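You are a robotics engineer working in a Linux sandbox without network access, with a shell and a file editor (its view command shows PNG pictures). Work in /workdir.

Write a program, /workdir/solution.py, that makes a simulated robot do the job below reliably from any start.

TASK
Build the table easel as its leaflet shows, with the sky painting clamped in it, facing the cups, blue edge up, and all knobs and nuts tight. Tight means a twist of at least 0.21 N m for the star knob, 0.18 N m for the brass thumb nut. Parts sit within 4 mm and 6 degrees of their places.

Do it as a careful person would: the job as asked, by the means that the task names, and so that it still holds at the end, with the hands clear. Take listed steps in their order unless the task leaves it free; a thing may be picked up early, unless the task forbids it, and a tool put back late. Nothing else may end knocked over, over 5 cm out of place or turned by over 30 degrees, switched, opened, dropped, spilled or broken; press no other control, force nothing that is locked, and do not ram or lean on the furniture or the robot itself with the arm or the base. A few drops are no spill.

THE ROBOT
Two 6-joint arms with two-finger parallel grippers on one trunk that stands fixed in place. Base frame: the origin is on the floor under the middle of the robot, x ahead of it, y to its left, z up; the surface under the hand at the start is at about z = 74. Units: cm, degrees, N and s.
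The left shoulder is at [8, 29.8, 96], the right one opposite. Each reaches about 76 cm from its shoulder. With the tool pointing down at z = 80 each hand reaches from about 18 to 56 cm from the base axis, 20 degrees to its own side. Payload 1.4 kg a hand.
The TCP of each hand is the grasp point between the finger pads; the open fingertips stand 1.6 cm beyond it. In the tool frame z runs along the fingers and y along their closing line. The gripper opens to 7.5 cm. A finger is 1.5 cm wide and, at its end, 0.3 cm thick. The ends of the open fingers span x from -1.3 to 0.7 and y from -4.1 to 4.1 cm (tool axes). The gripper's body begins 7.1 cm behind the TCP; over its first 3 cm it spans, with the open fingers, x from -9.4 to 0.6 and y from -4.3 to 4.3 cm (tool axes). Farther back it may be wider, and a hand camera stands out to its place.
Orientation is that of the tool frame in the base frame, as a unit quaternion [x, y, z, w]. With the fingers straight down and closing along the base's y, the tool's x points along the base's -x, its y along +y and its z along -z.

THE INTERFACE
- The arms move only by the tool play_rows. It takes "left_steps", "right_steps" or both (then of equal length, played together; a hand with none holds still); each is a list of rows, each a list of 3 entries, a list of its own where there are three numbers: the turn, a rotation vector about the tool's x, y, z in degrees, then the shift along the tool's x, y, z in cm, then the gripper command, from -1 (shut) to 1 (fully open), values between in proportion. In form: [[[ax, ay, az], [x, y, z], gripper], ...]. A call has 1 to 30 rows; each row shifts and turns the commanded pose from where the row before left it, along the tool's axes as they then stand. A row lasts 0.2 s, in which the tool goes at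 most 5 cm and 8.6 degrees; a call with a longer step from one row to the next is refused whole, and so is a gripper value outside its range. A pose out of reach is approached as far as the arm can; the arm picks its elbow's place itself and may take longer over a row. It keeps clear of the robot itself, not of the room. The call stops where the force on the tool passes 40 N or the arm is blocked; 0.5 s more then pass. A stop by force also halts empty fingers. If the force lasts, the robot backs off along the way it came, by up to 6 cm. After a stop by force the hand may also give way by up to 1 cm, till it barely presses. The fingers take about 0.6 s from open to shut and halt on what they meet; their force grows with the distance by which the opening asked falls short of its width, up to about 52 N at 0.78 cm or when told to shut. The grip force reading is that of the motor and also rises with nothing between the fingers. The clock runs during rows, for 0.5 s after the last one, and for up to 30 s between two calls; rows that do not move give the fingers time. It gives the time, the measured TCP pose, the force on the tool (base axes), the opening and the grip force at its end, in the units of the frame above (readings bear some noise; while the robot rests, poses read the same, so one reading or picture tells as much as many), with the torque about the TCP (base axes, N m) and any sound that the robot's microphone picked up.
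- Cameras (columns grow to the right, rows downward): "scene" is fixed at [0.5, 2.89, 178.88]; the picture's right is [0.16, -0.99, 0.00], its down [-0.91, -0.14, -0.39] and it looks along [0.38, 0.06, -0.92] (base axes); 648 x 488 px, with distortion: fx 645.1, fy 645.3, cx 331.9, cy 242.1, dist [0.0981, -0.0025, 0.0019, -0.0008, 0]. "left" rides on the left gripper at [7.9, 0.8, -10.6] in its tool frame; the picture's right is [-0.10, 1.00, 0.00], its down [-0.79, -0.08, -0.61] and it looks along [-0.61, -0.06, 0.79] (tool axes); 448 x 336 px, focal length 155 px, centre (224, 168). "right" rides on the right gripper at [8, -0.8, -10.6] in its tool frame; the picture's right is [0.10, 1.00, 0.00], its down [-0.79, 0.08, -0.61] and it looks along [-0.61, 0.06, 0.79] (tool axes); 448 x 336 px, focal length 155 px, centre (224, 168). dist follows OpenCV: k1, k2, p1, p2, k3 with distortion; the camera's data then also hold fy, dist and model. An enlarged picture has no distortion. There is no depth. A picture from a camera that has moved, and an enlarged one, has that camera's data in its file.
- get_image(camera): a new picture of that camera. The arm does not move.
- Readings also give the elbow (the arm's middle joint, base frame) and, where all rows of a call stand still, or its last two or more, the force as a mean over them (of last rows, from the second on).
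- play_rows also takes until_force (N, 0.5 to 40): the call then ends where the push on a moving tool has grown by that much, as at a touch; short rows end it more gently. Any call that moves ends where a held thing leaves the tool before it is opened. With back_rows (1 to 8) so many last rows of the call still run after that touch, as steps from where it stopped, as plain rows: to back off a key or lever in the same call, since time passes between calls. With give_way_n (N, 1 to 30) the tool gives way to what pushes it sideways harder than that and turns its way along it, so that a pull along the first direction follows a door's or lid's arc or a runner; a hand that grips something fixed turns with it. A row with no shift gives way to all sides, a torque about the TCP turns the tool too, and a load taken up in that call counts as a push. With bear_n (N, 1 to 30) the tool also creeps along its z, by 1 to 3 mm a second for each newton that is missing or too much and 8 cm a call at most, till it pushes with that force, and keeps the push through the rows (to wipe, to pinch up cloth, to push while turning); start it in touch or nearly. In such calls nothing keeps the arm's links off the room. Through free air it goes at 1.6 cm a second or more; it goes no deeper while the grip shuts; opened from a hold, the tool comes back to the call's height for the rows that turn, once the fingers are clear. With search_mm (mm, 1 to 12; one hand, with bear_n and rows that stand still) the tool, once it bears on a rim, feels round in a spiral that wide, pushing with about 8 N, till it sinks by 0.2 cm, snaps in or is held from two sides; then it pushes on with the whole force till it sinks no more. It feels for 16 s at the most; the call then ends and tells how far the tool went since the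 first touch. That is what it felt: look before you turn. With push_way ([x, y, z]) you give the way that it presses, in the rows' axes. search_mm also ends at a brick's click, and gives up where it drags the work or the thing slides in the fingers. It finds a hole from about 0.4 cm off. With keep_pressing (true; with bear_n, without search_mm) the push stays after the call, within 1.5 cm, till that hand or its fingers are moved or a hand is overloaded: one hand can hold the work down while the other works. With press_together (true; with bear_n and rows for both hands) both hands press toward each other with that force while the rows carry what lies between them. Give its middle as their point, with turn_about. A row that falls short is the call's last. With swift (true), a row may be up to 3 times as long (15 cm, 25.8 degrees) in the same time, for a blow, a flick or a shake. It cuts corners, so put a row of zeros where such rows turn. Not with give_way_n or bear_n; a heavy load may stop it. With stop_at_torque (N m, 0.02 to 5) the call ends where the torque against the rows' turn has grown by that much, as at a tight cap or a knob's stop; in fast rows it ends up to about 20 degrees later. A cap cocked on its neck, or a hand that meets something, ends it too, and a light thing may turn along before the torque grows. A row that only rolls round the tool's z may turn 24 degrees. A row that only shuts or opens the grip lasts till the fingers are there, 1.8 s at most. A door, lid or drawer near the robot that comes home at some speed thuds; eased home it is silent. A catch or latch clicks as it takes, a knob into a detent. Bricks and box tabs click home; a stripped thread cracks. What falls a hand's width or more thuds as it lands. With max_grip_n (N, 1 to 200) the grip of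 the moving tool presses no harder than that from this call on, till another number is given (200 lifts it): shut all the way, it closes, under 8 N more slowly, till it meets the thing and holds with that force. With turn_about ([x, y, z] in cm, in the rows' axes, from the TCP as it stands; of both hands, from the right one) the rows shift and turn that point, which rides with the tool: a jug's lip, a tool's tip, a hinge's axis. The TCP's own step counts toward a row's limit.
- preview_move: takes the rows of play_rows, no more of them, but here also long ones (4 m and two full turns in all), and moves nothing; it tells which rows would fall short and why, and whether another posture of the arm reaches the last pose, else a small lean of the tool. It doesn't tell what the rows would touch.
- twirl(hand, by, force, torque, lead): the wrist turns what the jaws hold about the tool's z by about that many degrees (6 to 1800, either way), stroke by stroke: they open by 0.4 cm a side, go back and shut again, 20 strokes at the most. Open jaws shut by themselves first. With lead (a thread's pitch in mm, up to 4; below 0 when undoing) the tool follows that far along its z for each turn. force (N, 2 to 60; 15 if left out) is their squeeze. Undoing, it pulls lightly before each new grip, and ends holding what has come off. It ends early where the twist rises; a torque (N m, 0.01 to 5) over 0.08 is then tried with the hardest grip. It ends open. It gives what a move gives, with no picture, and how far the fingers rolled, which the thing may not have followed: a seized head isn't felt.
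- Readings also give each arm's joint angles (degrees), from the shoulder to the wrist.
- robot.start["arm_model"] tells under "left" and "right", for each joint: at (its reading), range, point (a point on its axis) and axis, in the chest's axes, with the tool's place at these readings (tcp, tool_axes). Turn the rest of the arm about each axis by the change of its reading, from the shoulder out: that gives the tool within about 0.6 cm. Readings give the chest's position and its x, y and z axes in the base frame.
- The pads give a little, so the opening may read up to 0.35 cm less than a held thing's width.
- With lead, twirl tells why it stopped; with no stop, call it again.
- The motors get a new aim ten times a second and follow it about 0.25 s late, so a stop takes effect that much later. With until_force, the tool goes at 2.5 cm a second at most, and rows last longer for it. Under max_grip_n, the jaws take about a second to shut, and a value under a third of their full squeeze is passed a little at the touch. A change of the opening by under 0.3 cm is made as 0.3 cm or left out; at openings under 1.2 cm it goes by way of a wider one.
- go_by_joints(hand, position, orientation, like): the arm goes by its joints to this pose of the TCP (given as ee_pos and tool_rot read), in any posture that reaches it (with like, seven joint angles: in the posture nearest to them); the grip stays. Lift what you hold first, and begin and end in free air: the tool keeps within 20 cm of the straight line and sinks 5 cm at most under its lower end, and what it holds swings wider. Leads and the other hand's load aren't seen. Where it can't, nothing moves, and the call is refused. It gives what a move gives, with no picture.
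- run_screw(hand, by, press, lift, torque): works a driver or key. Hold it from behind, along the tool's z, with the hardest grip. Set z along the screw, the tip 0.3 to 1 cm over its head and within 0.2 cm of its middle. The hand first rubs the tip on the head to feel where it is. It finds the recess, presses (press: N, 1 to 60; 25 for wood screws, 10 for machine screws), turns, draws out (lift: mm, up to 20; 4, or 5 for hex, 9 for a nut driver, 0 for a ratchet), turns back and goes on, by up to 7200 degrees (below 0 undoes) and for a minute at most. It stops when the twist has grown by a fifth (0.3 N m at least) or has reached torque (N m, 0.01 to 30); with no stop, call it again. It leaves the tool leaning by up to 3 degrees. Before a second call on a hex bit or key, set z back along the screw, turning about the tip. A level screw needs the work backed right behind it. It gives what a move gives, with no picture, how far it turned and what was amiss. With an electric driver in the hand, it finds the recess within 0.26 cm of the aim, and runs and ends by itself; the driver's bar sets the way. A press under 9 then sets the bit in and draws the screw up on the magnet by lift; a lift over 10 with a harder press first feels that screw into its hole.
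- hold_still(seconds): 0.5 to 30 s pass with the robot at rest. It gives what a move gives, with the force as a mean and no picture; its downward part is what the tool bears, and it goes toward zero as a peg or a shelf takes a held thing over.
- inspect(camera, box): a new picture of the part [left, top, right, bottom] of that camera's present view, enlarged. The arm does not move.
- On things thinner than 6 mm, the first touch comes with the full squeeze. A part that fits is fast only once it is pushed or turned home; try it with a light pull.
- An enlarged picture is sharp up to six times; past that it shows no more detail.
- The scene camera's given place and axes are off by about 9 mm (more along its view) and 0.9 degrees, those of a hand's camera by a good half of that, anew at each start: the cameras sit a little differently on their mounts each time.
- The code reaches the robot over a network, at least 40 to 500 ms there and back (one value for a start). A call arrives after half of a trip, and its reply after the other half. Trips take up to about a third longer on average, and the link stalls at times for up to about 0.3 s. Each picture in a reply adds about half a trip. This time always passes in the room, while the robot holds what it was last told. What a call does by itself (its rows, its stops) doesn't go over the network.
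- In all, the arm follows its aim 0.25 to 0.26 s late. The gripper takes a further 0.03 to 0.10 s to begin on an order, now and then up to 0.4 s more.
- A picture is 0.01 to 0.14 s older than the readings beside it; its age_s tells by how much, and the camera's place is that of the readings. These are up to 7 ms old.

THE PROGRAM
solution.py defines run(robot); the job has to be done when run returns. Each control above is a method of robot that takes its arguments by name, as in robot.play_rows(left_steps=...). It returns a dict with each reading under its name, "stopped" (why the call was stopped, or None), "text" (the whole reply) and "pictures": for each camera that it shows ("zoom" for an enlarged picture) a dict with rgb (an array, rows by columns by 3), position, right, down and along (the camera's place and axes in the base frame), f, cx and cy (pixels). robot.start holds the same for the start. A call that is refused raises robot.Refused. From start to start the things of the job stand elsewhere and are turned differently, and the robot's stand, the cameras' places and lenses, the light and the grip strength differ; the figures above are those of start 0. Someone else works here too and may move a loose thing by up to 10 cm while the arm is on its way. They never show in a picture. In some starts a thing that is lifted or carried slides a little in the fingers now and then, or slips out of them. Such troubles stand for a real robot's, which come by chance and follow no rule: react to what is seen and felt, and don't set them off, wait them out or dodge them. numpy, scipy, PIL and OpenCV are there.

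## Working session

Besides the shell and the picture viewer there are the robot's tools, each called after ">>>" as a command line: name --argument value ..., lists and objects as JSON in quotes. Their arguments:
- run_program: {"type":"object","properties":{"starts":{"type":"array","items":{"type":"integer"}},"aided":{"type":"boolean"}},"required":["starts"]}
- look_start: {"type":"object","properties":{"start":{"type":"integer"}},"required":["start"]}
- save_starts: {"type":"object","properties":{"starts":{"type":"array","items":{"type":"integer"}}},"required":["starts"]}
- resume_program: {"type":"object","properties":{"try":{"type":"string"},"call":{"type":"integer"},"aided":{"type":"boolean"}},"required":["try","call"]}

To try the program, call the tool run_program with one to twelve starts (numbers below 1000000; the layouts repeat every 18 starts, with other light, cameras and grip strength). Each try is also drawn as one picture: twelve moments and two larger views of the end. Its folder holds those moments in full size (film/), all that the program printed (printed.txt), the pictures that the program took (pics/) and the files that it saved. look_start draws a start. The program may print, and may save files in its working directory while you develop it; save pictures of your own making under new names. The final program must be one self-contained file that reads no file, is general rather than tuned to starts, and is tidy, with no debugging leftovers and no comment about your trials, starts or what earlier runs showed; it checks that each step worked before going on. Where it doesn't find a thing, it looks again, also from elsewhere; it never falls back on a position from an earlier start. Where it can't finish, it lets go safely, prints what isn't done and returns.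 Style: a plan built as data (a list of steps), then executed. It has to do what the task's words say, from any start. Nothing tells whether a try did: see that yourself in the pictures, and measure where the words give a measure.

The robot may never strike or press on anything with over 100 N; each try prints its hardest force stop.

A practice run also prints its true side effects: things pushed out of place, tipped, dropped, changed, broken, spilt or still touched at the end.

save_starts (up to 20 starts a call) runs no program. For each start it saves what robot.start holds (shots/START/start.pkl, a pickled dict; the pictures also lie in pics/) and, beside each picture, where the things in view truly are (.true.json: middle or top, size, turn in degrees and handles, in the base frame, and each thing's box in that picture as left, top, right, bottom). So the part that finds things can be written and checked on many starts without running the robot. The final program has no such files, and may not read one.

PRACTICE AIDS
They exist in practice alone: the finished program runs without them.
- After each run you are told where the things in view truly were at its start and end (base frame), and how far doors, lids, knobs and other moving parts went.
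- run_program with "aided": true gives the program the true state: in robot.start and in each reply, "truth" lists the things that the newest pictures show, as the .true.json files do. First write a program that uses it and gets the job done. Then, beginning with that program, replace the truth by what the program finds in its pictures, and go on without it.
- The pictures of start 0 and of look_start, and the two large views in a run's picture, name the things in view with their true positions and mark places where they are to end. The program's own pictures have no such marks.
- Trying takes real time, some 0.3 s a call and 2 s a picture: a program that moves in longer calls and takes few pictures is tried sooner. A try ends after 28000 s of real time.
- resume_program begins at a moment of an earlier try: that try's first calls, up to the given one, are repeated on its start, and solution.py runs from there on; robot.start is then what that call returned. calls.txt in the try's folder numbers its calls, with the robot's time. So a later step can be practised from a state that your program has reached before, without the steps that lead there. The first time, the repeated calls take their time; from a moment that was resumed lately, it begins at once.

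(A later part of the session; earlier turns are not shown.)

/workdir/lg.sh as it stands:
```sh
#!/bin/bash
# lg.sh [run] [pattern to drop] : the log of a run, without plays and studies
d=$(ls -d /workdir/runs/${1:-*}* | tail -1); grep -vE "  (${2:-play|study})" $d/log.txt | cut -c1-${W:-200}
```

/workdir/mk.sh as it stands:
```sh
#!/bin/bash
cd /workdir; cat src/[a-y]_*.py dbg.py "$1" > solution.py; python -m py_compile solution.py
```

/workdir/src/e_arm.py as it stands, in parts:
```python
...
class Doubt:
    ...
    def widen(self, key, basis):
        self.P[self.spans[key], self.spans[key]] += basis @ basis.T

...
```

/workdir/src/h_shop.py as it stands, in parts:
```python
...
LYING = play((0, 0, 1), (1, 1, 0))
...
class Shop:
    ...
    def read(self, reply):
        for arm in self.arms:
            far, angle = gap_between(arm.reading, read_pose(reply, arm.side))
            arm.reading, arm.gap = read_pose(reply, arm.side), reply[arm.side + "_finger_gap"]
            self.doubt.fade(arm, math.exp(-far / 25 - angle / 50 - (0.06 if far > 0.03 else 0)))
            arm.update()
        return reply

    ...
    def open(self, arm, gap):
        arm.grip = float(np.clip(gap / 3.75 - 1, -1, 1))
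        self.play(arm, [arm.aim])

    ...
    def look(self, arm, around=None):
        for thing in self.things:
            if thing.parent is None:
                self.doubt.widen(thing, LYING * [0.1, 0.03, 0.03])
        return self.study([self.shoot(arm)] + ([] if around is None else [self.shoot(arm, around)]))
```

```bash
cd /workdir; cat src/j_work.py
```

```text
# ---------------------------------------------------------------- handling the parts

Seat = collections.namedtuple("Seat", "kind pose way depth posts")
RELAY = 8.0
FIRM = Body("table", None, np.eye(4))
REST = {"upright": shift(0, -13.1, 0.9) @ turn(X, -90)}
APRON = Shape().box(both(14), (-10, 8), (0, 30))
IN_HAND = play((0.6, 1.5, 0.6), (0.15, 0.06, 0.15))
FOOT = BOARD + BEAM - SOCKET


def reach_of(body, margin=0.6):
    """The corners of a box round the body."""
    lo, hi = body.bounds()
    return box_corners(lo - margin, hi + margin)


def box_corners(lo, hi):
    return np.array(list(itertools.product(*zip(lo, hi))))


def way_in(seat, base):
    """The offsets through which a part comes to its seat."""
    return np.array([shift(*(base[:3, :3] @ seat.way * out)) for out in np.linspace(seat.depth + 1.2, 0, 3 + int(seat.depth / 5))])


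def is_small(part):
    return np.ptp(part.shape.corners, axis=0).max() < 6


class Builder(Shop):

    def __init__(self, robot):
        super().__init__(robot)
        self.base, self.posts = None, {}

    def park(self, arm):
        self.travel(arm, forward(arm.side, (70 * SIDE[arm.side], 0, 82, 75, 0, 0)))

    def engage(self, arm):
        if abs(self.other(arm).tool.T[1, 3]) < 45:
            self.park(self.other(arm))

    def fixed_things(self, but=()):
        return [thing for thing in self.things if thing not in but] + self.fixtures

    def site(self, seat, out=0.0):
        """Where the seat's part belongs when it is this far out of its seat, going by how the uprights truly stand."""
        T = shift(*(seat.way * out)) @ seat.pose
        height = min(T[2, 3] - FOOT, POST_TIP)
        posts = [(k, self.posts[k]) for k in seat.posts if k in self.posts]
        if posts:
            off = np.array([apply(post.local, (0, 0, height)) - (k * POST_X, STUD_Y, FOOT + height) for k, post in posts])
            yaw = math.degrees((off[1, 1] - off[0, 1]) / (2 * POST_X)) if len(off) == 2 else wrap(heading(posts[0][1].local), 180)
            T = shift(*off.mean(0)) @ turn(Z, yaw, (np.mean(seat.posts) * POST_X, STUD_Y, 0)) @ T
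        return self.base.T @ T

    def puts(self, seat, obstacles):
        return options(self.arms, seat.kind, self.site(seat), way_in(seat, self.base.T), obstacles)

    def picks(self, part, obstacles):
        return options(self.arms, part.kind, part.T, LIFT, [body for body in obstacles if part not in body.chain()])

    def loose(self, kind=None):
        return [thing for thing in self.things if thing.parent is None and thing is not self.base and kind in (None, thing.kind)]

    def free_spots(self, part, poses, obstacles, margin):
        """Which of the poses leave the margin between the part and the obstacles."""
        cloud = part.shape.cloud(2.0)
        P = (poses[:, None, :3, :3] @ cloud[:, :, None])[..., 0] + poses[:, None, :3, 3]
        return distances(P.reshape(-1, 3), obstacles).reshape(len(poses), -1).min(1) > margin

    def plan_relay(self, part, puts, now, then):
        """A pick and a put on the table, after which the part can be taken with one of the grasps of puts."""
        now, then = ([body for body in bodies if body is not part] for bodies in (now, then))
        picks = self.picks(part, now)
        if not picks or not puts:
            return math.inf, None, None
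        rest = REST.get(part.kind, np.eye(4))
        yaws = range(0, 360 // len(HANDLING[part.kind].turns), 15)
        spots = np.array([on_table(x, y, yaw) @ rest for x in range(21, 58, 3) for y in range(-39, 52, 3) for yaw in yaws])
        ends = []
        for keys in (picks, puts):
            best = sorted(keys, key=lambda key: keys[key].cost + key[1].cost)
            best = [key for arm in self.arms for key in [key for key in best if key[0] is arm][:4]]
            ends.append((best, np.array([keys[key].cost + key[1].cost + ease(*key, part.kind, spots, LIFT[::2]).min(1) for key in best])))
        costs = ends[0][1].min(0) + ends[1][1].min(0) + np.linalg.norm(spots[:, :3, 3] - part.T[:3, 3], axis=1) / 40
        order = np.argsort(costs)[:np.isfinite(costs).sum()]
        best, tried = (math.inf, None, None), 0
        for k in order[self.free_spots(part, spots[order], now + then + [self.apron()], 2.5)] if len(order) else []:
            if costs[k] > best[0] - 1 or tried > 60:
                break
            tried += 1
            give, take = (keys[each[:, k].argmin()] for keys, each in ends)
            put = best_turn(*give, part.kind, spots[k], LIFT, now)
            cost = picks[give].cost + put.cost + best_turn(*take, part.kind, spots[k], LIFT, then).cost + puts[take].cost
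            if cost + give[1].cost + take[1].cost < best[0]:
                best = (cost + give[1].cost + take[1].cost, picks[give], put)
        return best

    def apron(self):
        return Body("room", APRON, self.base.T)

    def plan_place(self, seats):
        """Where the easel had best stand for the work that is left: the cost, a pick and a put."""
        others = [body for body in self.fixed_things() if self.base not in body.chain()]
        parts = {kind: iter(self.loose(kind)) for kind in HANDLING}
        jobs = [(seat, self.picks(next(parts[seat.kind]), others)) for seat in seats]
        here, picks = self.base.T, self.picks(self.base, others)
        spots = np.array([on_table(x, y, yaw) for x in range(32, 47, 2) for y in range(-8, 27, 2) for yaw in range(-130, -49, 10)])
        spots = np.r_[[here], spots[self.free_spots(self.base, spots, others, 1.5)]]
        costs = 2 * np.min([np.full(len(spots), np.inf)] + [ease(*key, "base", spots, LIFT)[:, 0] for key in picks], 0) + 5
        costs[0] = 0

        def fetching(seat, key, found):
            return key[1].cost + (min(found[key].cost, RELAY) if key in found else RELAY + 20 * (seat.kind == "painting"))

        totals = costs.copy()
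        for seat, found in jobs:
            runs = np.array([shift(*(seat.way * out)) @ seat.pose for out in (seat.depth + 1.2, 0)])
            totals += np.minimum(40, np.min([fetching(seat, (arm, held), found) + strain(
                arm, spots[:, None, None] @ runs @ HANDLING[seat.kind].turns[::2, None] @ held.pose).min(1)
                for arm in self.arms for held in HANDLING[seat.kind].grasps], 0))
        best = (math.inf, None, None)
        for _ in range(12):
            k = totals.argmin()
            if totals[k] > best[0] - 3:
                break
            cost, pick, put = best_pair(picks, options(self.arms, "base", spots[k], LIFT, others)) if k else (0, None, None)
            cost += 5 * (k > 0)
            ghosts = [Body(thing.kind, thing.shape, spots[k] @ inv(here) @ thing.T, FIRM) for thing in self.things if self.base in thing.chain()]
            each = []
            for seat, found in jobs:
                if cost < best[0]:
                    puts = options(self.arms, seat.kind, spots[k] @ seat.pose, way_in(seat, spots[k]), others + ghosts)
                    each.append(min([40] + [put.cost + fetching(seat, key, found) for key, put in puts.items()]))
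                    cost += each[-1]
                    ghosts.append(Body(seat.kind, SHAPES[seat.kind], spots[k] @ seat.pose, FIRM))
            note("place", fmt(spots[k]), round(totals[k], 1), round(cost, 1), np.round(each, 1))
            best = min(best, (cost, pick, put), key=lambda item: item[0])
            totals[np.r_[k == 0, np.abs(spots[1:] - spots[k])[:, :2].max(1) @ (10, 0, 0, 1) < 3]] = np.inf
        return best

    def put_down(self, arm, part, T):
        self.travel(arm, shift(z=4.5) @ T @ inv(part.local))
        self.doubt.widen(part, IN_HAND)
        self.align(arm, lambda: shift(z=1.0) @ T, None, 0.15)
        self.advance(arm, [shift(z=height) @ T for height in (1.0, -0.15)], 0.3)
        self.release(arm, arm.gap + 1.3, None, T, LYING * (1.5, 0.3, 0.3))
        self.withdraw(arm)
        self.look(arm)

    def shift_part(self, part, pick, put):
        self.pick(part, pick)
        self.put_down(pick.arm, part, put.pose)

    def clasp(self, arm, part, held):
        self.shut(arm, HANDLING[part.kind].squeeze)
        if abs(arm.gap - held.width + 0.1) > 0.45:
            raise Trouble("the fingers did not close on the %s" % part.kind)
        part.parent, part.local, arm.load = arm.tool, inv(held.pose), part
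        self.doubt.reset(part, IN_HAND)

    def pick(self, part, option):
        arm, held = option.arm, option.grasp
        G = inv(part.T) @ option.pose @ held.pose
        self.engage(arm)
        self.open(arm, held.opening)
        self.travel(arm, shift(z=4.5) @ part.T @ G)
        for height in (4.5, 1.8):
            self.settle(arm, shift(z=height) @ part.T @ G, close=0.2)
            shares = self.look(arm, reach_of(part) if is_small(part) and height < 3 else None)
            if shares.get(part, (0, 0))[0] < 0.45:
                raise Trouble("the %s is not where it was" % part.kind)
        self.settle(arm, shift(z=1.2) @ part.T @ G, close=0.15)
        self.settle(arm, part.T @ G, 0.5)
        self.clasp(arm, part, held)
        self.glide(arm, shift(z=4.5) @ arm.tool.T)
        self.look(arm, reach_of(part) if is_small(part) else None)
        note("lifted", fmt(held.pose @ part.local))

    def align(self, arm, goal, around=None, close=0.1):
        """Bring the held part to the pose that goal() tells, looking till the pictures agree."""
        part = arm.load
        for _ in range(3):
            self.settle(arm, goal() @ inv(part.local), close=0.7 * close)
            self.look(arm, around and around())
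            far, angle = gap_between(part.T, goal())
            note("align", fmt(inv(goal()) @ part.T))
            if far < close and angle < 6 * close:
                return
        self.settle(arm, goal() @ inv(part.local), close=0.7 * close)

    def out_of(self, seat, part):
        return float((inv(self.base.T)[:3, :3] @ (part.T - self.site(seat))[:3, 3]) @ seat.way)

    def advance(self, arm, poses, cm=0.5, **options):
        """Carry the held part through these poses, keeping the lead that the command has over the tool."""
        lead = inv(self.reading_for(arm, poses[0] @ inv(arm.load.local))) @ arm.aim
        aims = [self.reading_for(arm, T @ inv(arm.load.local)) @ lead for T in poses]
        return self.play(arm, paced(aims, cm, 7.0), **options)

    def insert(self, arm, seat, spin):
        part = arm.load

        def goal(out):
            return self.site(seat, out) @ spin

        def mouth():
            return box_corners(*(apply(self.site(seat, seat.depth), (0, 0, 0)) + k * MOUTH[part.kind] for k in (-1, 1)))

        self.travel(arm, goal(seat.depth + 1.2) @ inv(part.local))
        self.doubt.widen(part, IN_HAND)
        around = mouth if part.kind in MOUTH else None
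        self.align(arm, lambda: goal(seat.depth + 1.2), around, 0.25)
        self.align(arm, lambda: goal(seat.depth + 0.35), around)
        inside = max(-0.3, seat.depth - 0.7)
        self.advance(arm, [goal(seat.depth + 0.35), goal(inside)], 0.25)
        note("entry", inside, self.out_of(seat, part), fmt(inv(goal(0)) @ part.T))
        if self.out_of(seat, part) > seat.depth - 0.3:
            way = -inv(arm.tool.T)[:3, :3] @ self.base.T[:3, :3] @ seat.way
            self.play(arm, [arm.aim] * 3, bear_n=5, search_mm=4, push_way=way.round(3).tolist())
            arm.aim = arm.reading
            note("felt", self.out_of(seat, part), fmt(inv(goal(0)) @ part.T))
            self.play(arm, [arm.aim] * 3)
            note("preview", self.robot.preview_move(**{arm.side + "_steps": [[[0, 0, 0], [0, 0, 0], -1]]})["text"])
        if self.out_of(seat, part) > seat.depth - 0.3:
            raise Trouble("the %s does not go in" % part.kind)
        self.advance(arm, [goal(out) for out in np.linspace(self.out_of(seat, part), -0.25, 2 + int(seat.depth / 2))], until_force=12)
        note("home", self.out_of(seat, part), fmt(inv(goal(0)) @ part.T))
        self.look(arm, around and around())
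        note("seen", self.out_of(seat, part), fmt(inv(goal(0)) @ part.T))

    def release(self, arm, gap, parent, T, doubt):
        part = arm.load
        self.open(arm, gap)
        arm.load, part.parent = None, parent
        part.place(T)
        self.doubt.reset(part, doubt)

    def withdraw(self, arm, far=4.0):
        """Draw the open hand off along the freest line."""
        T, best = arm.tool.T, (-math.inf, None)
        for way in (Z, -T[:3, 2], unit(Z - T[:3, 2]), -unit(T[:3, 2] * (1, 1, 0))):
            qs = [arm.joints_for(shift(*(way * d)) @ T, 1) for d in np.linspace(0, far, 5)[1:]]
            if min(map(slack, qs)) > 1:
                rooms = [arm.room([q], arm.gap, self.obstacles(arm), floor=TABLE - 1) for q in qs]
                best = max(best, (min(rooms) + 0.2 * rooms[-1], tuple(way)))
        if best[1] is None or self.glide(arm, shift(*(far * np.array(best[1]))) @ T):
            raise Trouble("the %s hand can't draw back" % arm.side)

    def best_stroke(self, seat, part):
        """The arm, grasp and range of turn that serve best for turning a knob or nut on its stud."""
        best, obstacles, angles = (0, None), self.fixed_things([part]), np.arange(0, 360, 10)
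        for arm, held in itertools.product(self.arms, HANDLING[part.kind].grasps):
            tools = np.array([[self.site(seat, out) @ turn(Z, angle) @ held.pose for out in (2.5, 0.1)] for angle in angles])
            free = np.isfinite(strain(arm, tools))
            for k in np.flatnonzero(free):
                qs = np.array([arm.joints_for(T, 1) for T in tools[k]])
                free[k] = np.all(slack(qs) > (2, 7)) and arm.room(qs, held.opening, obstacles) > 0.1
            for first in range(len(angles)):
                n = len(list(itertools.takewhile(bool, np.roll(free, -first))))
                span = min(10 * (n - 1), 170)
                worth = span / (1 + 0.15 * held.cost) + n / 10
                if span >= 30 and worth > best[0]:
                    middle = angles[first] + 5 * (n - 1)
                    best = (worth, (arm, held, middle + span / 2, middle - span / 2))
        if best[1] is None:
            raise Trouble("no hand can turn the %s" % part.kind)
        return best[1]

    def tighten(self, seat, part):
        arm, held, start, end = self.best_stroke(seat, part)
        note("stroke", arm.side, fmt(held.pose), start, end)

        def at(angle, up=0.0):
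            return self.site(seat, self.out_of(seat, part) + up) @ turn(Z, angle)

        self.engage(arm)
        self.open(arm, held.opening)
        self.travel(arm, at(start, 2.5) @ held.pose)
        self.look(arm, reach_of(part, 2))
        stops = 0
        for stroke in range(60):
            self.settle(arm, at(start) @ held.pose, close=0.15)
            self.study([self.shoot(arm, reach_of(part, 3))])
            self.settle(arm, at(start) @ held.pose, close=0.1)
            out = self.out_of(seat, part)
            self.clasp(arm, part, held)
            angles = np.linspace(start, end, 2 + int((start - end) / 10))
            stopped = self.advance(arm, [self.site(seat, out + (angle - start) / 3000) @ turn(Z, angle) for angle in angles],
                                   2.0, stop_at_torque=0.3)
            reached = end + wrap(heading(inv(self.site(seat)) @ part.T) - end - 120) + 120
            note("turned", stroke, round(out, 2), round(start - reached), stopped, fmt(self.base.T), [t["centre"] + [t["yaw"]] for t in truths(self) if NAMES[t["name"]] == part.kind])
            self.release(arm, held.opening, self.base, self.site(seat, out), play(0, (0.02, 0.02, 0.1)))
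            self.doubt.widen(self.base, LYING * (0.5, 0.1, 0.1))
            stops += bool(stopped)
            if stops == 2:
                break
            aims = [self.reading_for(arm, at(angle) @ held.pose) for angle in np.linspace(reached, start, 20)]
            self.play(arm, paced([arm.aim] + aims, 3, 8))
        self.withdraw(arm)


MOUTH = {"knob": 3.0, "nut": 2.5, "peg": 2.5, "upright": 3.0, "cup": 3.5}
PEG_Z = FOOT + CROSS_HOLE
LEDGE_Z = PEG_Z + 0.7
CANVAS_Z = LEDGE_Z + LEDGE
SEATS = [Seat("beam", shift(0, STUD_Y, BOARD), Z, STUD_TOP - BOARD, ())]
SEATS += [Seat("knob", shift(k * STUD_X, STUD_Y, BOARD + BEAM), Z, STUD_TOP - BOARD - BEAM, ()) for k in (-1, 1)]
SEATS += [Seat("upright", shift(k * POST_X, STUD_Y, FOOT), Z, SOCKET, ()) for k in (1, -1)]
SEATS += [Seat("peg", shift(k * POST_X, STUD_Y + 1.5, PEG_Z) @ turn(X, 90), -Y, 2.4, (k,)) for k in (1, -1)]
SEATS += [Seat("ledge", shift(0, STUD_Y - LEDGE_Y, LEDGE_Z), Z, FOOT + POST_TIP - LEDGE_Z, (-1, 1)),
          Seat("painting", shift(0, STUD_Y - 1.9, CANVAS_Z), Z, 1.8, (-1, 1)),
          Seat("clamp", shift(0, STUD_Y - CLAMP_Y, CANVAS_Z + 12.3), Z, FOOT + POST_TIP - CANVAS_Z - 12.3, (-1, 1)),
          Seat("rail", shift(0, STUD_Y, FOOT + POST_TOP), Z, POST_TIP - POST_TOP, (-1, 1))]
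SEATS += [Seat("nut", shift(k * POST_X, STUD_Y, FOOT + POST_TOP + 1.2), Z, POST_TIP - POST_TOP - 1.2, (k,)) for k in (-1, 1)]
SEATS += [Seat("cup", shift(k * WELL_X, WELL_Y, BOARD - WELL_DEPTH), Z, WELL_DEPTH, ()) for k in (-1, 1)]
```

```bash
cd /workdir; cat dbg.py exp5.py fake.py dev.py replay.py
```

```text
import pickle, time as _time, traceback
_LOG = open("log.txt", "w"); _N = [0]; _T0 = _time.time(); _NOW = [0]
np.set_printoptions(precision=2, suppress=True, linewidth=200)
def say(*a):
    print("%4.0f #%d" % (_NOW[0], _C[0]), *a, file=_LOG, flush=True)
def _draw(view, bodies, screens):
    im = view.rgb.copy()
    for b in bodies:
        P, D = view.visible(b, screens)
        if len(P) == 0: continue
        U, N, _, Q = view.normals(b.T, P, D); o, w = view.edges_near(U, N, 2)
        for u, oo, ww in zip(U, o, w):
            cv2.circle(im, (int(u[0] * 16), int(u[1] * 16)), 10, (0, 255, 255) if ww > 0 and abs(oo) < 1 else (255, 0, 0), -1, cv2.LINE_AA, 4)
    return im
def note(what, *a):
    if what == "play":
        side, n, options, r = a; _NOW[0] = r["time"]
        extra = " | ".join(l for l in r["text"].split("\n") if l and not l.startswith(("time", "left_", "right_", "chest", "truth", "left joints", "right joints")))[:300]
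        say("  play", side[0], n, options or "", np.array(r[side + "_ee_pos"]), "F", r[side + "_wrist_force"], "M", r[side + "_torque"], "gap", r[side + "_finger_gap"], extra)
    elif what == "study":
        views, shares, shop = a; _N[0] += 1
        say("  study", _N[0], " ".join("%s %.2f/%d" % (b.kind, s, n) for b, (s, n) in shares.items()))
        scr = shop.screens(); ims = [_draw(v, list(shares), scr) for v in views]
        h = max(i.shape[0] for i in ims)
        cv2.imwrite("v%03d.jpg" % _N[0], np.hstack([np.pad(i, ((0, h - len(i)), (0, 0), (0, 0))) for i in ims])[..., ::-1])
    else:
        say(what, *a)
NAMES = {'easel base': 'base', 'foot beam': 'beam', 'star knob': 'knob', 'easel upright': 'upright', 'ledge peg': 'peg', 'canvas ledge': 'ledge', 'sky painting': 'painting', 'top clamp': 'clamp', 'head rail': 'rail', 'brass thumb nut': 'nut', 'dipper cup': 'cup'}
def truth_pose(t):
    T = on_table(t['centre'][0], t['centre'][1], t['yaw'])
    if t['name'] == 'easel upright': T = T @ shift(0, -13.1, .9) @ turn(X, -90)
    if t['name'] == 'sky painting': T = T @ shift(z=.8)
    return T
def fmt(T):
    return "%s %s" % (T[:3, 3].round(2), np.degrees(log3(T[:3, :3])).round(1))
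class Rec:
    """logs replies so that a run can be replayed offline"""
    def __init__(self, robot):
        self.robot, self.start, self.Refused = robot, robot.start, robot.Refused
        self.f = open("replies.pkl", "wb"); self.save("start", {}, robot.start)
    def save(self, name, k, r):
        r = dict(r); r["pictures"] = {c: dict(p, rgb=cv2.imencode(".png", p["rgb"])[1]) for c, p in (r.get("pictures") or {}).items()}
        pickle.dump((name, k, r), self.f); self.f.flush()
    def __getattr__(self, name):
        def call(**k):
            r = getattr(self.robot, name)(**k); self.save(name, k, r); _C[0] += 1; return r
        return call
_C = [0]
import sys, types, os
def _expose():
    m = sys.modules.setdefault(__name__, types.ModuleType(__name__)); m.__dict__.update(globals())
class _P(pickle.Pickler):
    def persistent_id(self, o):
        if isinstance(o, Shape):
            return next((k for k, s in SHAPES.items() if s is o), None)
        return "robot" if isinstance(o, Rec) else None
    def reducer_override(self, o):
        if isinstance(o, type) and globals().get(o.__name__) is o: return (eval, ("__import__('builtins')._G[%r]" % o.__name__,))
        return NotImplemented
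def checkpoint(w, name):
    _P(open("state_%s.pkl" % name, "wb")).dump((_C[0], w)); say("CHECKPOINT", name)
def restore(robot, path):
    import builtins; builtins._G = globals()
    rec = Rec(robot)
    class U(pickle.Unpickler):
        def persistent_load(self, k): return rec if k == "robot" else SHAPES[k]
    _C[0], w = U(open(path, "rb")).load()
    return w
def truths(w, reply=None):
    r = w.robot.get_image(camera="scene")
    return r.get("truth", [])
def setup(robot):
    w = Builder(Rec(robot))
    for t in robot.start["truth"]:
        k = NAMES[t["name"]]
        b = w.add(k, truth_pose(t), LYING * [1, .2, .2])
        if k == "base": w.base = b
    for arm in w.arms:
        w.study([View(robot.start["pictures"][arm.side], arm.camera)], arm.fingers)
    L, R = w.arms
    w.park(L)
    for p, yaw, pitch in (((33, -14, 99), 0, 0), ((35, -5, 97), 60, 10), ((36, 4, 95), 20, 20), ((30, -18, 97), 80, 20)):
        w.travel(R, tool_at(p, yaw, pitch)); w.look(R)
    w.park(R)
    for p, yaw, pitch in (((33, 18, 95), 0, 0), ((35, 30, 94), -60, 10), ((40, 8, 92), 40, 20), ((40, 15, 92), -80, 30)):
        w.travel(L, tool_at(p, yaw, pitch)); w.look(L)
    return w
RESUME = ("020_start12", 2)
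UPTO = 15
def do(w, n):
    seat = SEATS[n]
    if n == 3:
        t0 = _time.time(); c, pick, put = w.plan_place(SEATS[3:]); say("base", c, _time.time() - t0, put and fmt(put.pose))
        if pick: w.shift_part(w.base, pick, put)
        ghosts = []; parts = {kind: iter(w.loose(kind)) for kind in HANDLING}; used = []
        for s in SEATS[3:]:
            part = next(parts[s.kind]); then = w.fixed_things(used) + ghosts
            puts = w.puts(s, [b for b in then if b is not part]); c = best_pair(w.picks(part, then), puts)[0]
            if c > RELAY + 2 and s.kind != "painting":
                c2, pick, put = w.plan_relay(part, puts, w.fixed_things(), then); say("relay", s.kind, "%.1f %.1f" % (c, c2), pick and pick.arm.side, put and fmt(put.pose))
                if c2 + 5 < c: w.shift_part(part, pick, put)
            ghosts.append(Body(s.kind, SHAPES[s.kind], w.site(s), FIRM)); used.append(part)
    for _ in range(2):
        now = w.fixed_things()
        c, pick, put, part = min([best_pair(w.picks(p, now), w.puts(seat, w.fixed_things([p]))) + (p,) for p in w.loose(seat.kind)], key=lambda o: o[0])
        if pick: break
        c2, pick, put = w.plan_relay(part, w.puts(seat, w.fixed_things([part])), now, now); say("late relay", seat.kind, c2, pick and pick.arm.side, put and fmt(put.pose))
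        w.shift_part(part, pick, put)
    say("choose", seat.kind, "%.1f" % c, pick.arm.side, HANDLING[seat.kind].grasps.index(pick.grasp))
    w.pick(part, pick); arm = pick.arm
    spin = inv(w.site(seat)) @ put.pose
    rest = {"knob": 0.7, "nut": 0.5}.get(seat.kind, 0)
    w.insert(arm, seat._replace(pose=shift(z=rest) @ seat.pose, depth=seat.depth - rest), spin)
    doubt = play((1, 1, 1), (.03, .03, .3)) if seat.kind == "upright" else play(0.5, (.1, .1, .3))
    w.release(arm, min(pick.grasp.opening, pick.grasp.width + 1.2), w.base, w.site(seat, w.out_of(seat, part)) @ spin, doubt)
    w.doubt.widen(w.base, LYING * (0.5, 0.1, 0.1))
    w.withdraw(arm); w.look(arm)
    if seat.kind == "upright": w.posts[int(np.sign(seat.pose[0, 3]))] = part
    say("seated", seat.kind, fmt(inv(seat.pose @ spin) @ part.local), [(t["centre"], t["yaw"], t["tilt"]) for t in truths(w) if NAMES[t["name"]] in (seat.kind, "base")])
    if rest: w.tighten(seat, part)
def run(robot):
  try:
    w = restore(robot, "/workdir/runs/%s/state_%d.pkl" % RESUME) if RESUME else setup(robot)
    for n in range(RESUME[1] if RESUME else 0, UPTO):
        checkpoint(w, n); do(w, n)
    checkpoint(w, UPTO)
  except Exception:
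    say(traceback.format_exc())
"""python fake.py layouts... : runs solution.py on a kinematic robot whose world is the program's own model"""
import sys,os,pickle,json,time,numpy as np
def run(s,code):
    os.makedirs('/workdir/tmp/fake%d'%s,exist_ok=True); os.chdir('/workdir/tmp/fake%d'%s)
    G={'__name__':'sol'}; exec(compile(code,'solution.py','exec'),G); G['Rec']=lambda r:r; G['checkpoint']=lambda *a:None; G['truths']=lambda *a:[]
    R=G['Rotation']
    class Fake:
        Refused=type('Refused',(Exception,),{})
        def __init__(f):
            f.start=pickle.load(open('/workdir/shots/%d/start.pkl'%s,'rb')); T={}
            for c in ['scene','left','right']:
                for t in json.load(open(f'/workdir/shots/{s}/pics/000_{c}.true.json'))['things']: T[(t['name'],tuple(t['centre']))]=t
            f.start['truth']=list(T.values()); f.r={k:v for k,v in f.start.items() if k not in('pictures','truth')}; f.T={h:G['read_pose'](f.start,h) for h in('left','right')}; f.n=0
        def play_rows(f,**k):
            G['_C'][0]+=1; f.r['stopped']=None; f.r['text']=''
            for h in f.T:
                for a,b,g in k.get(h+'_steps',[]):
                    assert np.linalg.norm(a)<8.61 and np.linalg.norm(b)<5,(a,b)
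                    f.T[h]=f.T[h]@G['twist'](np.r_[np.radians(a),b]); f.r[h+'_finger_gap']=3.75*(1+g) if g>-1 else G['W'].__dict__.get('width',0); f.r['time']+=.2
                f.r[h+'_ee_pos']=f.T[h][:3,3].round(4).tolist(); f.r[h+'_tool_rot']=R.from_matrix(f.T[h][:3,:3]).as_quat().tolist()
            if 'stop_at_torque' in k: f.r['stopped']='torque'
            return dict(f.r)
    S=G['Shop']; B=G['Builder']; init=S.__init__; clasp=B.clasp
    def spy(self,robot): G['W']=self; init(self,robot)
    def fclasp(self,arm,part,held,*a,**k): self.width=held.width; return clasp(self,arm,part,held,*a,**k)
    S.__init__=spy; B.clasp=fclasp; S.shoot=lambda *a,**k:None
    S.study=lambda self,views,targets=None,**k:{t:(1.0,100) for t in self.things}
    if 'fake_hook' in G: G['fake_hook']()
    t=time.time(); G['run'](Fake()); G['_LOG'].close()
    L=open('log.txt').read().split('\n'); print('==',s,'%.0fs'%(time.time()-t))
    keep=os.environ.get('K','choose|stroke|relay|Trouble|Error|File|base')
    import re; print('\n'.join(l[:170] for l in L if re.search(keep,l) and '  play' not in l and 'turned' not in l))
if __name__=='__main__':
    code=open('/workdir/solution.py').read()
    for s in sys.argv[1:]: run(int(s),code)
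import pickle,glob,json,sys,time
for f in sorted(glob.glob('/workdir/src/[a-y]_*.py')): exec(compile(open(f).read(),f,'exec'))
np.set_printoptions(precision=2,suppress=True,linewidth=170)
def draw(view,bodies,screens=None,scale=1,gamma=1):
    im=cv2.resize((255*(view.rgb/255)**gamma).astype(np.uint8),None,fx=scale,fy=scale,interpolation=cv2.INTER_CUBIC)
    for b in bodies:
        P,D=view.visible(b,screens if screens is not None else bodies,spacing=3.0/min(scale,1.5))
        if len(P)==0: continue
        U,N,_,Q=view.normals(b.T,P,D); o,w=view.edges_near(U,N,2)
        for u,oo,ww in zip(U,o,w):
            p=((u+.5)*scale-.5)*16
            cv2.circle(im,(int(p[0]),int(p[1])),14,(0,255,255) if ww>0 and abs(oo)<1 else (255,0,0),-1,cv2.LINE_AA,4)
    return im
def sheet(ims,path='tmp/a.png',cols=3,size=None):
    h=max(i.shape[0] for i in ims);w=max(i.shape[1] for i in ims)
    W=np.zeros((h*((len(ims)+cols-1)//cols),w*cols,3),np.uint8)
    for k,i in enumerate(ims): W[k//cols*h:k//cols*h+i.shape[0],k%cols*w:k%cols*w+i.shape[1]]=i
    cv2.imwrite(path,W[...,::-1])
def shift_search(view,bodies,screens,R=60,step=1):
    US=[];NS=[]
    for b in bodies:
        P,D=view.visible(b,screens,spacing=6)
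        if len(P): U,N,_,Q=view.normals(b.T,P,D); US.append(U);NS.append(N)
    if not US: return None,0
    U=np.vstack(US);N=np.vstack(NS)
    k=np.random.default_rng(0).permutation(len(U))[:200];U=U[k];N=N[k]
    g=np.stack(np.meshgrid(np.arange(-R,R+1,step),np.arange(-R,R+1,step)),-1).reshape(-1,2)
    S=view.response(U[:,None]+g[None],N); S=(S/(S+5)).mean(0)
    d=g[S.argmax()]; c=U.mean(0)
    a,b=unit(view.rays(c+d)),unit(view.rays(c))
    T=view.camera.T.copy(); T[:3,:3]=exp3(np.cross(a,b))@T[:3,:3]; view.camera.place(T)
    return d,S.max()
NAMES={'easel base':'base','foot beam':'beam','star knob':'knob','easel upright':'upright','ledge peg':'peg','canvas ledge':'ledge','sky painting':'painting','top clamp':'clamp','head rail':'rail','brass thumb nut':'nut','dipper cup':'cup'}
def truth_pose(t):
    T=on_table(t['centre'][0],t['centre'][1],t['yaw'])
    if t['name']=='easel upright': T=T@shift(0,-13.1,.9)@turn(X,-90)
    if t['name']=='sky painting': T=T@shift(z=.8)
    return T
def start_truth(s):
    T={}
    for c in ['scene','left','right']:
        for t in json.load(open(f'/workdir/shots/{s%18}/pics/000_{c}.true.json'))['things']: T[(t['name'],tuple(t['centre']))]=t
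    return [Body(NAMES[t['name']],SHAPES[NAMES[t['name']]],truth_pose(t)) for t in T.values()]
def read_pose(r,h): return pose(Rotation.from_quat(r[h+'_tool_rot']).as_matrix(),r[h+'_ee_pos'])
"""python -i replay.py RUNDIR [script]: runs the try's own solution.py (or the given one) against the logged replies"""
import sys,os,pickle,cv2
class End(BaseException): pass
class Replay:
    Refused=type('Refused',(Exception,),{})
    def __init__(s,d,stop=10**9):
        s.f=open(d+'/replies.pkl','rb'); s.n=-1; s.stop=stop; s.start=s.next('start')
    def next(s,name):
        s.n+=1
        if s.n>s.stop: raise End()
        try: n,k,r=pickle.load(s.f)
        except EOFError: raise End()
        if n!=name: print('diverged at',s.n,n,name); raise End()
        for p in r['pictures'].values(): p['rgb']=cv2.imdecode(p['rgb'],1)
        return r
    def __getattr__(s,name): return lambda **k: s.next(name)
def replay(d,stop=10**9,src=None):
    d=os.path.abspath(d); code=open(src or d+'/solution.py').read(); os.makedirs('/workdir/tmp/replay',exist_ok=True); os.chdir('/workdir/tmp/replay')
    G={}; exec(compile(code,'solution.py','exec'),G); G['Rec']=lambda r:r
    init=G['Shop'].__init__
    def spy(self,robot): G['W']=self; init(self,robot)
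    G['Shop'].__init__=spy
    try: G['run'](Replay(d,stop))
    except End: pass
    os.chdir('/workdir'); return G
```

View /workdir/start0/pics/000_scene.png

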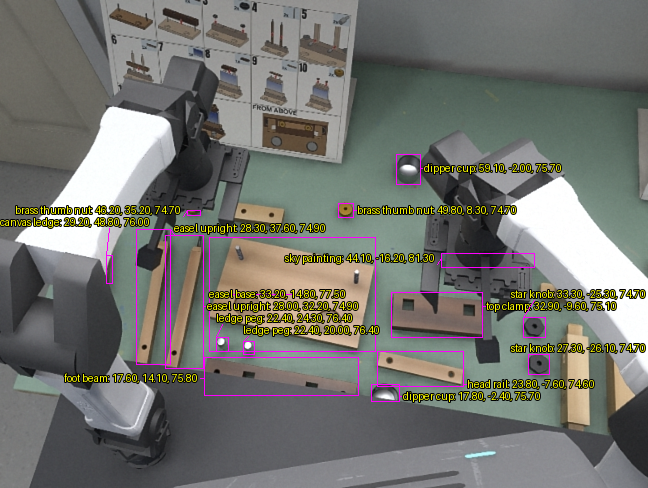

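```bash
cd /workdir; cat exp6.py; ls runs; ls pics | head -30; ./lg.sh 021 | tail -50
```

```text
def run(robot):
  try:
    w = restore(robot, "/workdir/runs/020_start12/state_2.pkl"); _C[0] = 191
    w.read(robot.start); arm = w.arms[0]; arm.aim = arm.reading; w.open(arm, 4.4); w.withdraw(arm)
    seat = SEATS[1]; part = [t for t in w.things if t.kind == "knob" and t.parent][0]
    w.doubt.widen(w.base, LYING * (2, .4, .4)); w.look(w.arms[0])
    arm, held, start, end = w.best_stroke(seat, part); start += 15
    at = lambda a, up=0.12: w.site(seat, up) @ turn(Z, a)
    w.travel(arm, at(start, 2.5) @ held.pose); w.look(arm, reach_of(part, 3))
    w.settle(arm, at(start) @ held.pose); w.look(arm, reach_of(part, 3)); w.settle(arm, at(start) @ held.pose)
    w.clasp(arm, part, held)
    tr = lambda: [t["yaw"] for t in truths(w) if NAMES[t["name"]] in ("knob", "base")][:2]
    way = (-inv(arm.tool.T)[:3, :3] @ Z).round(3).tolist()
    say(tr())
    w.advance(arm, [at(a) for a in np.linspace(start, start - 105, 12)], 2); say(tr())
    w.play(arm, [arm.aim] * 8, bear_n=10, push_way=way); say(tr())
    out = []
    for k in range(44):
        B = turn(Z, -2, part.T[:3, 3]) @ arm.aim
        r = w.read(w.robot.play_rows(left_steps=[row(arm.aim, B, -1)])); arm.aim = B
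        say(k, round(heading(arm.reading), 1), round(heading(arm.aim), 1), r["left_torque"][2], r["left_wrist_force"], r["left_ee_pos"][2], tr() if k % 4 == 0 else "", [l for l in r["text"].split("\n") if not l.startswith(("left", "right", "chest", "time"))])
  except Exception:
    say(traceback.format_exc())
002_start1
003_start9
004_start16
005_start0
006_start12
006_start3
006_start9
007_start7
008_start13
008_start16
008_start7
009_start13
009_start2
009_start4
009_start5
009_start6
009_start8
010_start3
011_start12
012_start12
013_start12
014_start30
015_start30
016_start12
017_start12
018_start12
019_start12
020_start12
021_start12
022_start12
023_start12
 361 #232 lifted [ 0.02 -0.03 -0.09] [-0.   1.1  0. ]
 369 #237 align [-0.15 -0.07  0.07] [0.2 0.1 0.1]
 372 #242 align [0.01 0.01 0.  ] [-0.  -0.   0.1]
 374 #243 entry 0.0 0.07834006044237184 [-0.07  0.03  0.08] [ 0.1 -0.1 -0. ]
 375 #244 home -0.14111147531963295 [-0.05  0.07 -0.14] [ 0.1 -0.1 -0. ]
 375 #246 seen -0.10204035572908764 [ 0.02  0.08 -0.1 ] [ 0.  -0.2  0. ]
 379 #250 seated knob [0.01 0.04 0.6 ] [-0.  0. -0.] [([41.3, 17.5, 77.5], -96.0, 0), ([46.0, 27.1, 80.3], 90.0, 0), ([44.1, 7.2, 81.1], 160.0, 0)]
 379 #250 stroke left [0.1 0.  1.8] [  0. 180.   0.] 515.0 345.0
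 396 #265 turned 0 0.62 170 None [41.3  17.51 74.  ] [ -0.   -0.  -95.6] [[46.0, 27.1, 80.3, 90.0], [44.2, 7.2, 81.1, -8.0]]
 414 #275 turned 1 0.76 170 None [41.4  17.52 74.  ] [ -0.   -0.  -95.3] [[46.0, 27.0, 80.3, 91.0], [44.4, 7.1, 81.0, -178.0]]
 431 #285 turned 2 0.72 169 None [41.48 17.4  74.  ] [ -0.   -0.  -94.9] [[46.0, 27.0, 80.3, 91.0], [44.4, 7.0, 80.9, 14.0]]
 450 #296 turned 3 0.67 169 None [41.5  17.37 74.  ] [ -0.   -0.  -94.8] [[46.0, 26.9, 80.3, 91.0], [44.4, 7.0, 80.9, -155.0]]
 468 #306 turned 4 0.64 169 None [41.47 17.32 74.  ] [ -0.   -0.  -94.9] [[46.0, 26.7, 80.3, 90.0], [44.3, 6.8, 80.8, 35.0]]
 485 #316 turned 5 0.58 169 None [41.4  17.15 74.  ] [ -0.   -0.  -95.1] [[46.0, 26.6, 80.4, 90.0], [44.2, 6.7, 80.8, -135.0]]
 504 #328 turned 6 0.51 170 None [41.35 17.1  74.  ] [ -0.   -0.  -95.4] [[46.0, 26.6, 80.3, 90.0], [44.2, 6.7, 80.7, 55.0]]
 524 #339 turned 7 0.46 170 None [41.33 17.04 74.  ] [ -0.   -0.  -95.6] [[46.0, 26.5, 80.3, 90.0], [44.2, 6.6, 80.7, -115.0]]
 540 #348 turned 8 0.41 169 None [41.34 17.   74.  ] [ -0.   -0.  -95.5] [[46.0, 26.5, 80.4, 90.0], [44.3, 6.6, 80.6, 75.0]]
 560 #360 turned 9 0.35 169 None [41.37 16.95 74.  ] [ -0.   -0.  -95.3] [[46.0, 26.5, 80.3, 90.0], [44.2, 6.5, 80.5, -94.0]]
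 579 #371 turned 10 0.27 169 None [41.32 16.9  74.  ] [ -0.   -0.  -95.5] [[46.0, 26.3, 80.3, 90.0], [44.0, 6.4, 80.5, 96.0]]
 598 #382 turned 11 0.22 169 None [41.23 16.82 74.  ] [ -0.  -0. -96.] [[46.0, 26.2, 80.4, 89.0], [43.9, 6.3, 80.4, -73.0]]
 620 #396 turned 12 0.17 170 None [41.18 16.73 74.  ] [ -0.   -0.  -96.3] [[45.9, 26.0, 80.3, 88.0], [43.5, 6.1, 80.4, 116.0]]
 641 #412 turned 13 0.1 66 stopped in row 12 (left hand): the torque grew by the amount asked; the commanded pose is now the measured one [40.99 16.6  74.  ] [ -0.   -0.  -97.2] [[45.9, 25.8, 80.3, 86
 654 #424 turned 14 0.1 12 stopped in row 4 (left hand): the torque grew by the amount asked; the commanded pose is now the measured one [41.16 16.45 74.  ] [ -0.   -0.  -99.6] [[48.7, 25.3, 80.3, 79.
 658 #426 CHECKPOINT 3
 658 #426 place [34. 14. 74.] [  0.   0. -50.] 47.4 102.7 [ 3.4  8.1  4.9 10.3 11.4  3.6  9.2  1.5  0.9  0.8 40.   2.9]
 658 #426 place [38. 12. 74.] [  0.   0. -50.] 47.8 58.8 [3.3 8.  5.  4.9 9.7 3.6 9.2 1.6 0.9 0.8 3.4 2.9]
 658 #426 place [32. 10. 74.] [  0.   0. -60.] 47.8 62.0 [ 3.3  8.3  4.9 40. ]
 658 #426 place [38. 16. 74.] [  0.   0. -50.] 48.4 59.2 [3.1 7.6 5.2 5.2 9.5 3.7 9.5 1.9 1.  0.9 3.4 2.8]
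 658 #426 place [32. 14. 74.] [  0.   0. -60.] 48.4 61.6 [ 3.1  7.9  5.  40. ]
 658 #426 place [42. 14. 74.] [  0.   0. -50.] 49.4 58.4 [2.9 7.4 5.5 5.6 8.8 3.7 9.8 1.9 1.  0.9 2.7 2.8]
 658 #426 place [36. 14. 74.] [  0.   0. -60.] 49.6 60.9 [2.7 7.  5.7 5.9 9.1 3.8 9.9 2.  1.1 0.9 4.4 2.8]
 658 #426 place [32. 12. 74.] [  0.   0. -70.] 50.2 96.0 [ 2.6  7.9 40.  40. ]
 658 #426 place [40. 14. 74.] [  0.   0. -60.] 52.9 61.0 [ 2.3  6.5  6.6  7.5  8.9  3.8 10.3  2.   1.1  1.   2.6  2.8]
 658 #426 place [36. 12. 74.] [  0.   0. -70.] 54.5 59.5 [ 2.1  7.2  7.8  9.6  9.5  3.9 10.4  2.   1.3]
 658 #426 place [32. 16. 74.] [  0.   0. -70.] 54.9 96.4 [ 2.2  8.7 40.  40. ]
 658 #426 base 58.35046357427245 12.27121615409851 [42. 14. 74.] [  0.   0. -50.]
 678 #430 Traceback (most recent call last):
  File "solution.py", line 1553, in run
    checkpoint(w, n); do(w, n)
                      ~~^^^^^^
  File "solution.py", line 1522, in do
    if pick: w.shift_part(w.base, pick, put)
             ~~~~~~~~~~~~^^^^^^^^^^^^^^^^^^^
  File "solution.py", line 1264, in shift_part
    self.pick(part, pick)
    ~~~~~~~~~^^^^^^^^^^^^
  File "solution.py", line 1284, in pick
    raise Trouble("the %s is not where it was" % part.kind)
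<run_path>.Trouble: the base is not where it was
```

```bash
cd /workdir; python - <<'E'
s=open('exp5.py').read()
s=s.replace('RESUME = ("020_start12", 2)','RESUME = ("021_start12", 3)').replace("UPTO = 15","UPTO = 5")
s=s.replace("""    if n == 3:
        t0""","""    if n == 3:
        w.doubt.widen(w.base, LYING * (6, 1, 1)); w.look(w.arms[0])
        t0""")
open('exp5.py','w').write(s)
E
./mk.sh exp5.py
```

```text
(no output)
```

>>> resume_program --try "021_start12" --call 426 --aided true

```text
start 12: the program ran to its end; ended at 875 s after 179 calls; force stops 0; side effects: none; picture: runs/024_start12/film.png
truly, at the start (base frame, cm): easel base middle [40.6, 16.6, 77.5], turned -91.0 degrees; foot beam middle [22.0, 17.4, 75.8], turned -90.0 degrees; easel upright middle [41.8, 34.0, 74.9], turned -88.0 degrees; ledge peg middle [60.2, -1.2, 76.4], turned 69.0 degrees; dipper cup middle [25.9, -18.6, 75.7], turned 143.0 degrees; easel upright middle [35.6, 38.2, 74.9], turned -90.0 degrees; ledge peg middle [58.4, 4.7, 76.4], turned -95.0 degrees; dipper cup middle [36.3, -25.4, 75.7], turned 110.0 degrees; canvas ledge middle [35.6, 43.6, 76.0], turned 0.0 degrees; sky painting middle [49.1, -12.6, 81.3], turned -92.0 degrees; top clamp middle [39.5, -11.3, 75.1], turned 82.0 degrees; head rail middle [24.4, -5.4, 74.6], turned -92.0 degrees; star knob middle [31.4, -3.9, 74.7], turned 71.0 degrees; brass thumb nut middle [55.0, 15.6, 74.7], turned 171.0 degrees; star knob middle [29.3, 17.0, 74.7], turned 69.0 degrees; brass thumb nut middle [52.1, 2.7, 74.7], turned 126.0 degrees
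truly, at the end (base frame, cm): easel base middle [42.0, 14.0, 77.5], turned -50.0 degrees; foot beam middle [44.8, 16.5, 77.8], turned -50.0 degrees; easel upright middle [41.6, 20.4, 89.1], turned -50.0 degrees; ledge peg middle [60.2, -1.2, 76.4], turned 69.0 degrees; dipper cup middle [25.9, -18.6, 75.7], turned 143.0 degrees; easel upright middle [48.0, 12.7, 89.1], turned -50.0 degrees; ledge peg middle [58.4, 4.7, 76.4], turned -95.0 degrees; dipper cup middle [36.3, -25.4, 75.7], turned 110.0 degrees; canvas ledge middle [44.9, 47.9, 76.0], turned 0.0 degrees; sky painting middle [49.1, -12.6, 81.3], turned -92.0 degrees; top clamp middle [36.2, -12.1, 75.1], turned -45.0 degrees; head rail middle [24.4, -5.4, 74.6], turned -92.0 degrees; star knob middle [38.4, 24.1, 80.3], turned 136.0 degrees; brass thumb nut middle [55.0, 15.6, 74.7], turned 171.0 degrees; star knob middle [51.3, 8.8, 80.3], turned 101.0 degrees; brass thumb nut middle [52.1, 2.7, 74.7], turned 126.0 degrees
```

```bash
cd /workdir; ./lg.sh '*' 'play|study' | grep -v " place " | tail -50
```

```text
   0 #426 CHECKPOINT 3
   0 #427 base 58.35787414007934 9.259729146957397 [42. 14. 74.] [  0.   0. -50.]
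 688 #444 lifted [ 0.14 -0.05 -0.04] [-0.2 -0.2  0.1]
 696 #451 align [ 0.06  0.12 -0.16] [ 0.3 -0.1  0. ]
 698 #454 align [0.13 0.03 0.01] [ 0.  -0.1  0. ]
 703 #458 relay ledge inf 3.3 left [45. 48. 74.] [0. 0. 0.]
 726 #478 lifted [-0.04  0.    0.04] [-0.   0.  -0.1]
 731 #482 align [-0.03  0.01 -0.05] [ 0.9 -0.2  0. ]
 734 #487 align [ 0.05  0.04 -0.02] [ 0.3 -0.1  0.1]
 740 #491 relay clamp inf 2.8 right [ 36. -12.  74.] [  0.   0. -45.]
 758 #503 lifted [0.01 0.01 0.1 ] [ 0.1  0.1 -0.1]
 769 #509 align [ 0.17 -0.01  0.01] [ 0.1  0.3 -0.2]
 770 #511 align [ 0.11 -0.06 -0.07] [ 0.1  0.3 -0.2]
 775 #515 relay nut inf inf None None
 775 #515 choose upright 2.2 left 1
 800 #532 lifted [0.04 0.02 0.01] [ 0.2 -0.1 -0.5]
 808 #536 align [ 0.1  -0.48  0.16] [ 0.1 -0.3 -1.1]
 810 #540 align [-0.03 -0.13 -0.07] [-0.4  0.3 -0. ]
 815 #547 align [-0.1  -0.01 -0.19] [-0.  -0.  -0.3]
 818 #552 align [-0.01  0.01  0.13] [-0.2  0.  -0.1]
 820 #556 align [0.01 0.1  0.02] [ 0.  -0.   0.1]
 823 #558 entry 2.3 2.608486672913969 [-0.18  0.24  2.61] [0.6 0.2 0.5]
 825 #559 home 2.6516970097795536 [-0.16  0.86  2.65] [3.5 0.3 0.6]
 825 #561 seen 2.723987426606385 [-0.11  0.65  2.72] [3.5 0.4 0.4]
 829 #565 seated upright [-0.03  0.    2.71] [-0.6 -0.  -0.3] [([42.0, 14.0, 77.5], -50.0, 0), ([41.8, 34.0, 74.9], -88.0, 90), ([48.0, 12.7, 89.1], -50.0, 0)]
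 829 #565 CHECKPOINT 4
 829 #565 choose upright 2.7 left 1
 849 #579 lifted [-0.03  0.05  0.08] [ 0.4  0.2 -0.3]
 860 #586 align [-0.05 -0.01  0.11] [ 0.1  0.  -0.8]
 865 #593 align [ 0.12 -0.12 -0.12] [-0.5 -0.2 -0.5]
 867 #597 align [-0.   -0.03 -0.02] [-0.3  0.1 -0.3]
 869 #598 entry 2.3 2.590262301244522 [-0.2   0.22  2.59] [0.6 0.3 0. ]
 871 #599 home 2.7812934270464496 [-0.29  1.    2.78] [3.6 0.5 1. ]
 871 #601 seen 2.813695414645508 [-0.18  0.9   2.81] [3.5 0.5 0.8]
 875 #605 seated upright [-0.03  0.    2.84] [-0.7 -0.1 -0.1] [([42.0, 14.0, 77.5], -50.0, 0), ([41.6, 20.4, 89.1], -50.0, 0), ([48.0, 12.7, 89.1], -50.0, 0)]
 875 #605 CHECKPOINT 5
```

```bash
cd /workdir; W=260 ./lg.sh '*' 'xxx' | sed -n '/#547 align/,/CHECKPOINT 4/p'; ls runs/024_start12 | head -80 | tr '\n' ' '
```

```text
 815 #547 align [-0.1  -0.01 -0.19] [-0.  -0.  -0.3]
 816 #548   play l 1  [47.47 12.01 88.98] F [-2.2, 3.7, -1.5] M [-0.04, 0.03, -0.02] gap 1.73 
 817 #549   play l 1  [47.49 12.04 88.98] F [-1.3, 1.7, -0.3] M [-0.05, 0.02, -0.02] gap 1.73 
 818 #550   play l 1  [47.41 12.08 88.94] F [-3.0, 3.6, -0.2] M [-0.04, 0.06, -0.06] gap 1.73 
 818 #552   study 26 beam 0.94/359 upright 0.84/63 upright 0.94/250 peg 0.71/58 ledge 0.88/129 knob 0.48/75 knob 0.61/153
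 818 #552 align [-0.01  0.01  0.13] [-0.2  0.  -0.1]
 819 #553   play l 1  [47.3  12.14 88.78] F [-2.3, 3.3, 1.0] M [-0.04, 0.07, -0.02] gap 1.73 
 820 #554   play l 1  [47.43 12.01 88.81] F [-1.8, 3.8, -0.8] M [-0.08, 0.02, -0.03] gap 1.73 
 820 #556   study 27 beam 0.93/366 upright 0.88/59 upright 0.94/249 peg 0.71/59 ledge 0.85/130 knob 0.47/78 knob 0.60/152
 820 #556 align [0.01 0.1  0.02] [ 0.  -0.   0.1]
 821 #557   play l 1  [47.4  11.96 88.8 ] F [-0.8, 1.8, -0.1] M [-0.06, 0.01, -0.03] gap 1.73 
 823 #558   play l 7  [47.34 12.16 88.06] F [-2.4, 1.8, 3.8] M [-0.09, 0.13, -0.04] gap 1.73 
 823 #558 entry 2.3 2.608486672913969 [-0.18  0.24  2.61] [0.6 0.2 0.5]
 825 #559   play l 8 {'until_force': 12} [47.49 12.22 88.05] F [-2.0, -1.5, 0.8] M [0.01, 0.0, 0.02] gap 1.73 stopped in row 5 (left hand): the force on the tool changed by as much as was asked; the commanded pose now lies on the row's line, as far along as th
 825 #559 home 2.6516970097795536 [-0.16  0.86  2.65] [3.5 0.3 0.6]
 825 #561   study 28 beam 0.89/398 upright 0.73/26 upright 0.98/217 peg 0.71/63 ledge 0.73/104 knob 0.46/80 knob 0.59/155
 825 #561 seen 2.723987426606385 [-0.11  0.65  2.72] [3.5 0.4 0.4]
 827 #562   play l 1  [47.44 12.25 88.04] F [-1.7, 2.2, -0.1] M [0.02, -0.01, 0.04] gap 2.62 
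 829 #563   play l 7  [44.24  9.59 87.93] F [-1.6, 3.8, 0.2] M [0.05, 0.0, -0.01] gap 2.62 
 829 #564   study 29 base 0.91/11 beam 0.89/253 peg 0.82/56 upright 0.92/156 peg 0.74/50 ledge 0.86/116 painting 0.00/4 knob 0.59/64 knob 0.57/47 nut 1.00/17
 829 #565 seated upright [-0.03  0.    2.71] [-0.6 -0.  -0.3] [([42.0, 14.0, 77.5], -50.0, 0), ([41.8, 34.0, 74.9], -88.0, 90), ([48.0, 12.7, 89.1], -50.0, 0)]
 829 #565 CHECKPOINT 4
calls.txt film film.png log.txt pics printed.txt replies.pkl solution.py state_3.pkl state_4.pkl state_5.pkl v001.jpg v002.jpg v003.jpg v004.jpg v005.jpg v006.jpg v007.jpg v008.jpg v009.jpg v010.jpg v011.jpg v012.jpg v013.jpg v014.jpg v015.jpg v016.jpg v017.jpg v018.jpg v019.jpg v020.jpg v021.jpg v022.jpg v023.jpg v024.jpg v025.jpg v026.jpg v027.jpg v028.jpg v029.jpg v030.jpg v031.jpg v032.jpg v033.jpg v034.jpg v035.jpg v036.jpg v037.jpg 
```

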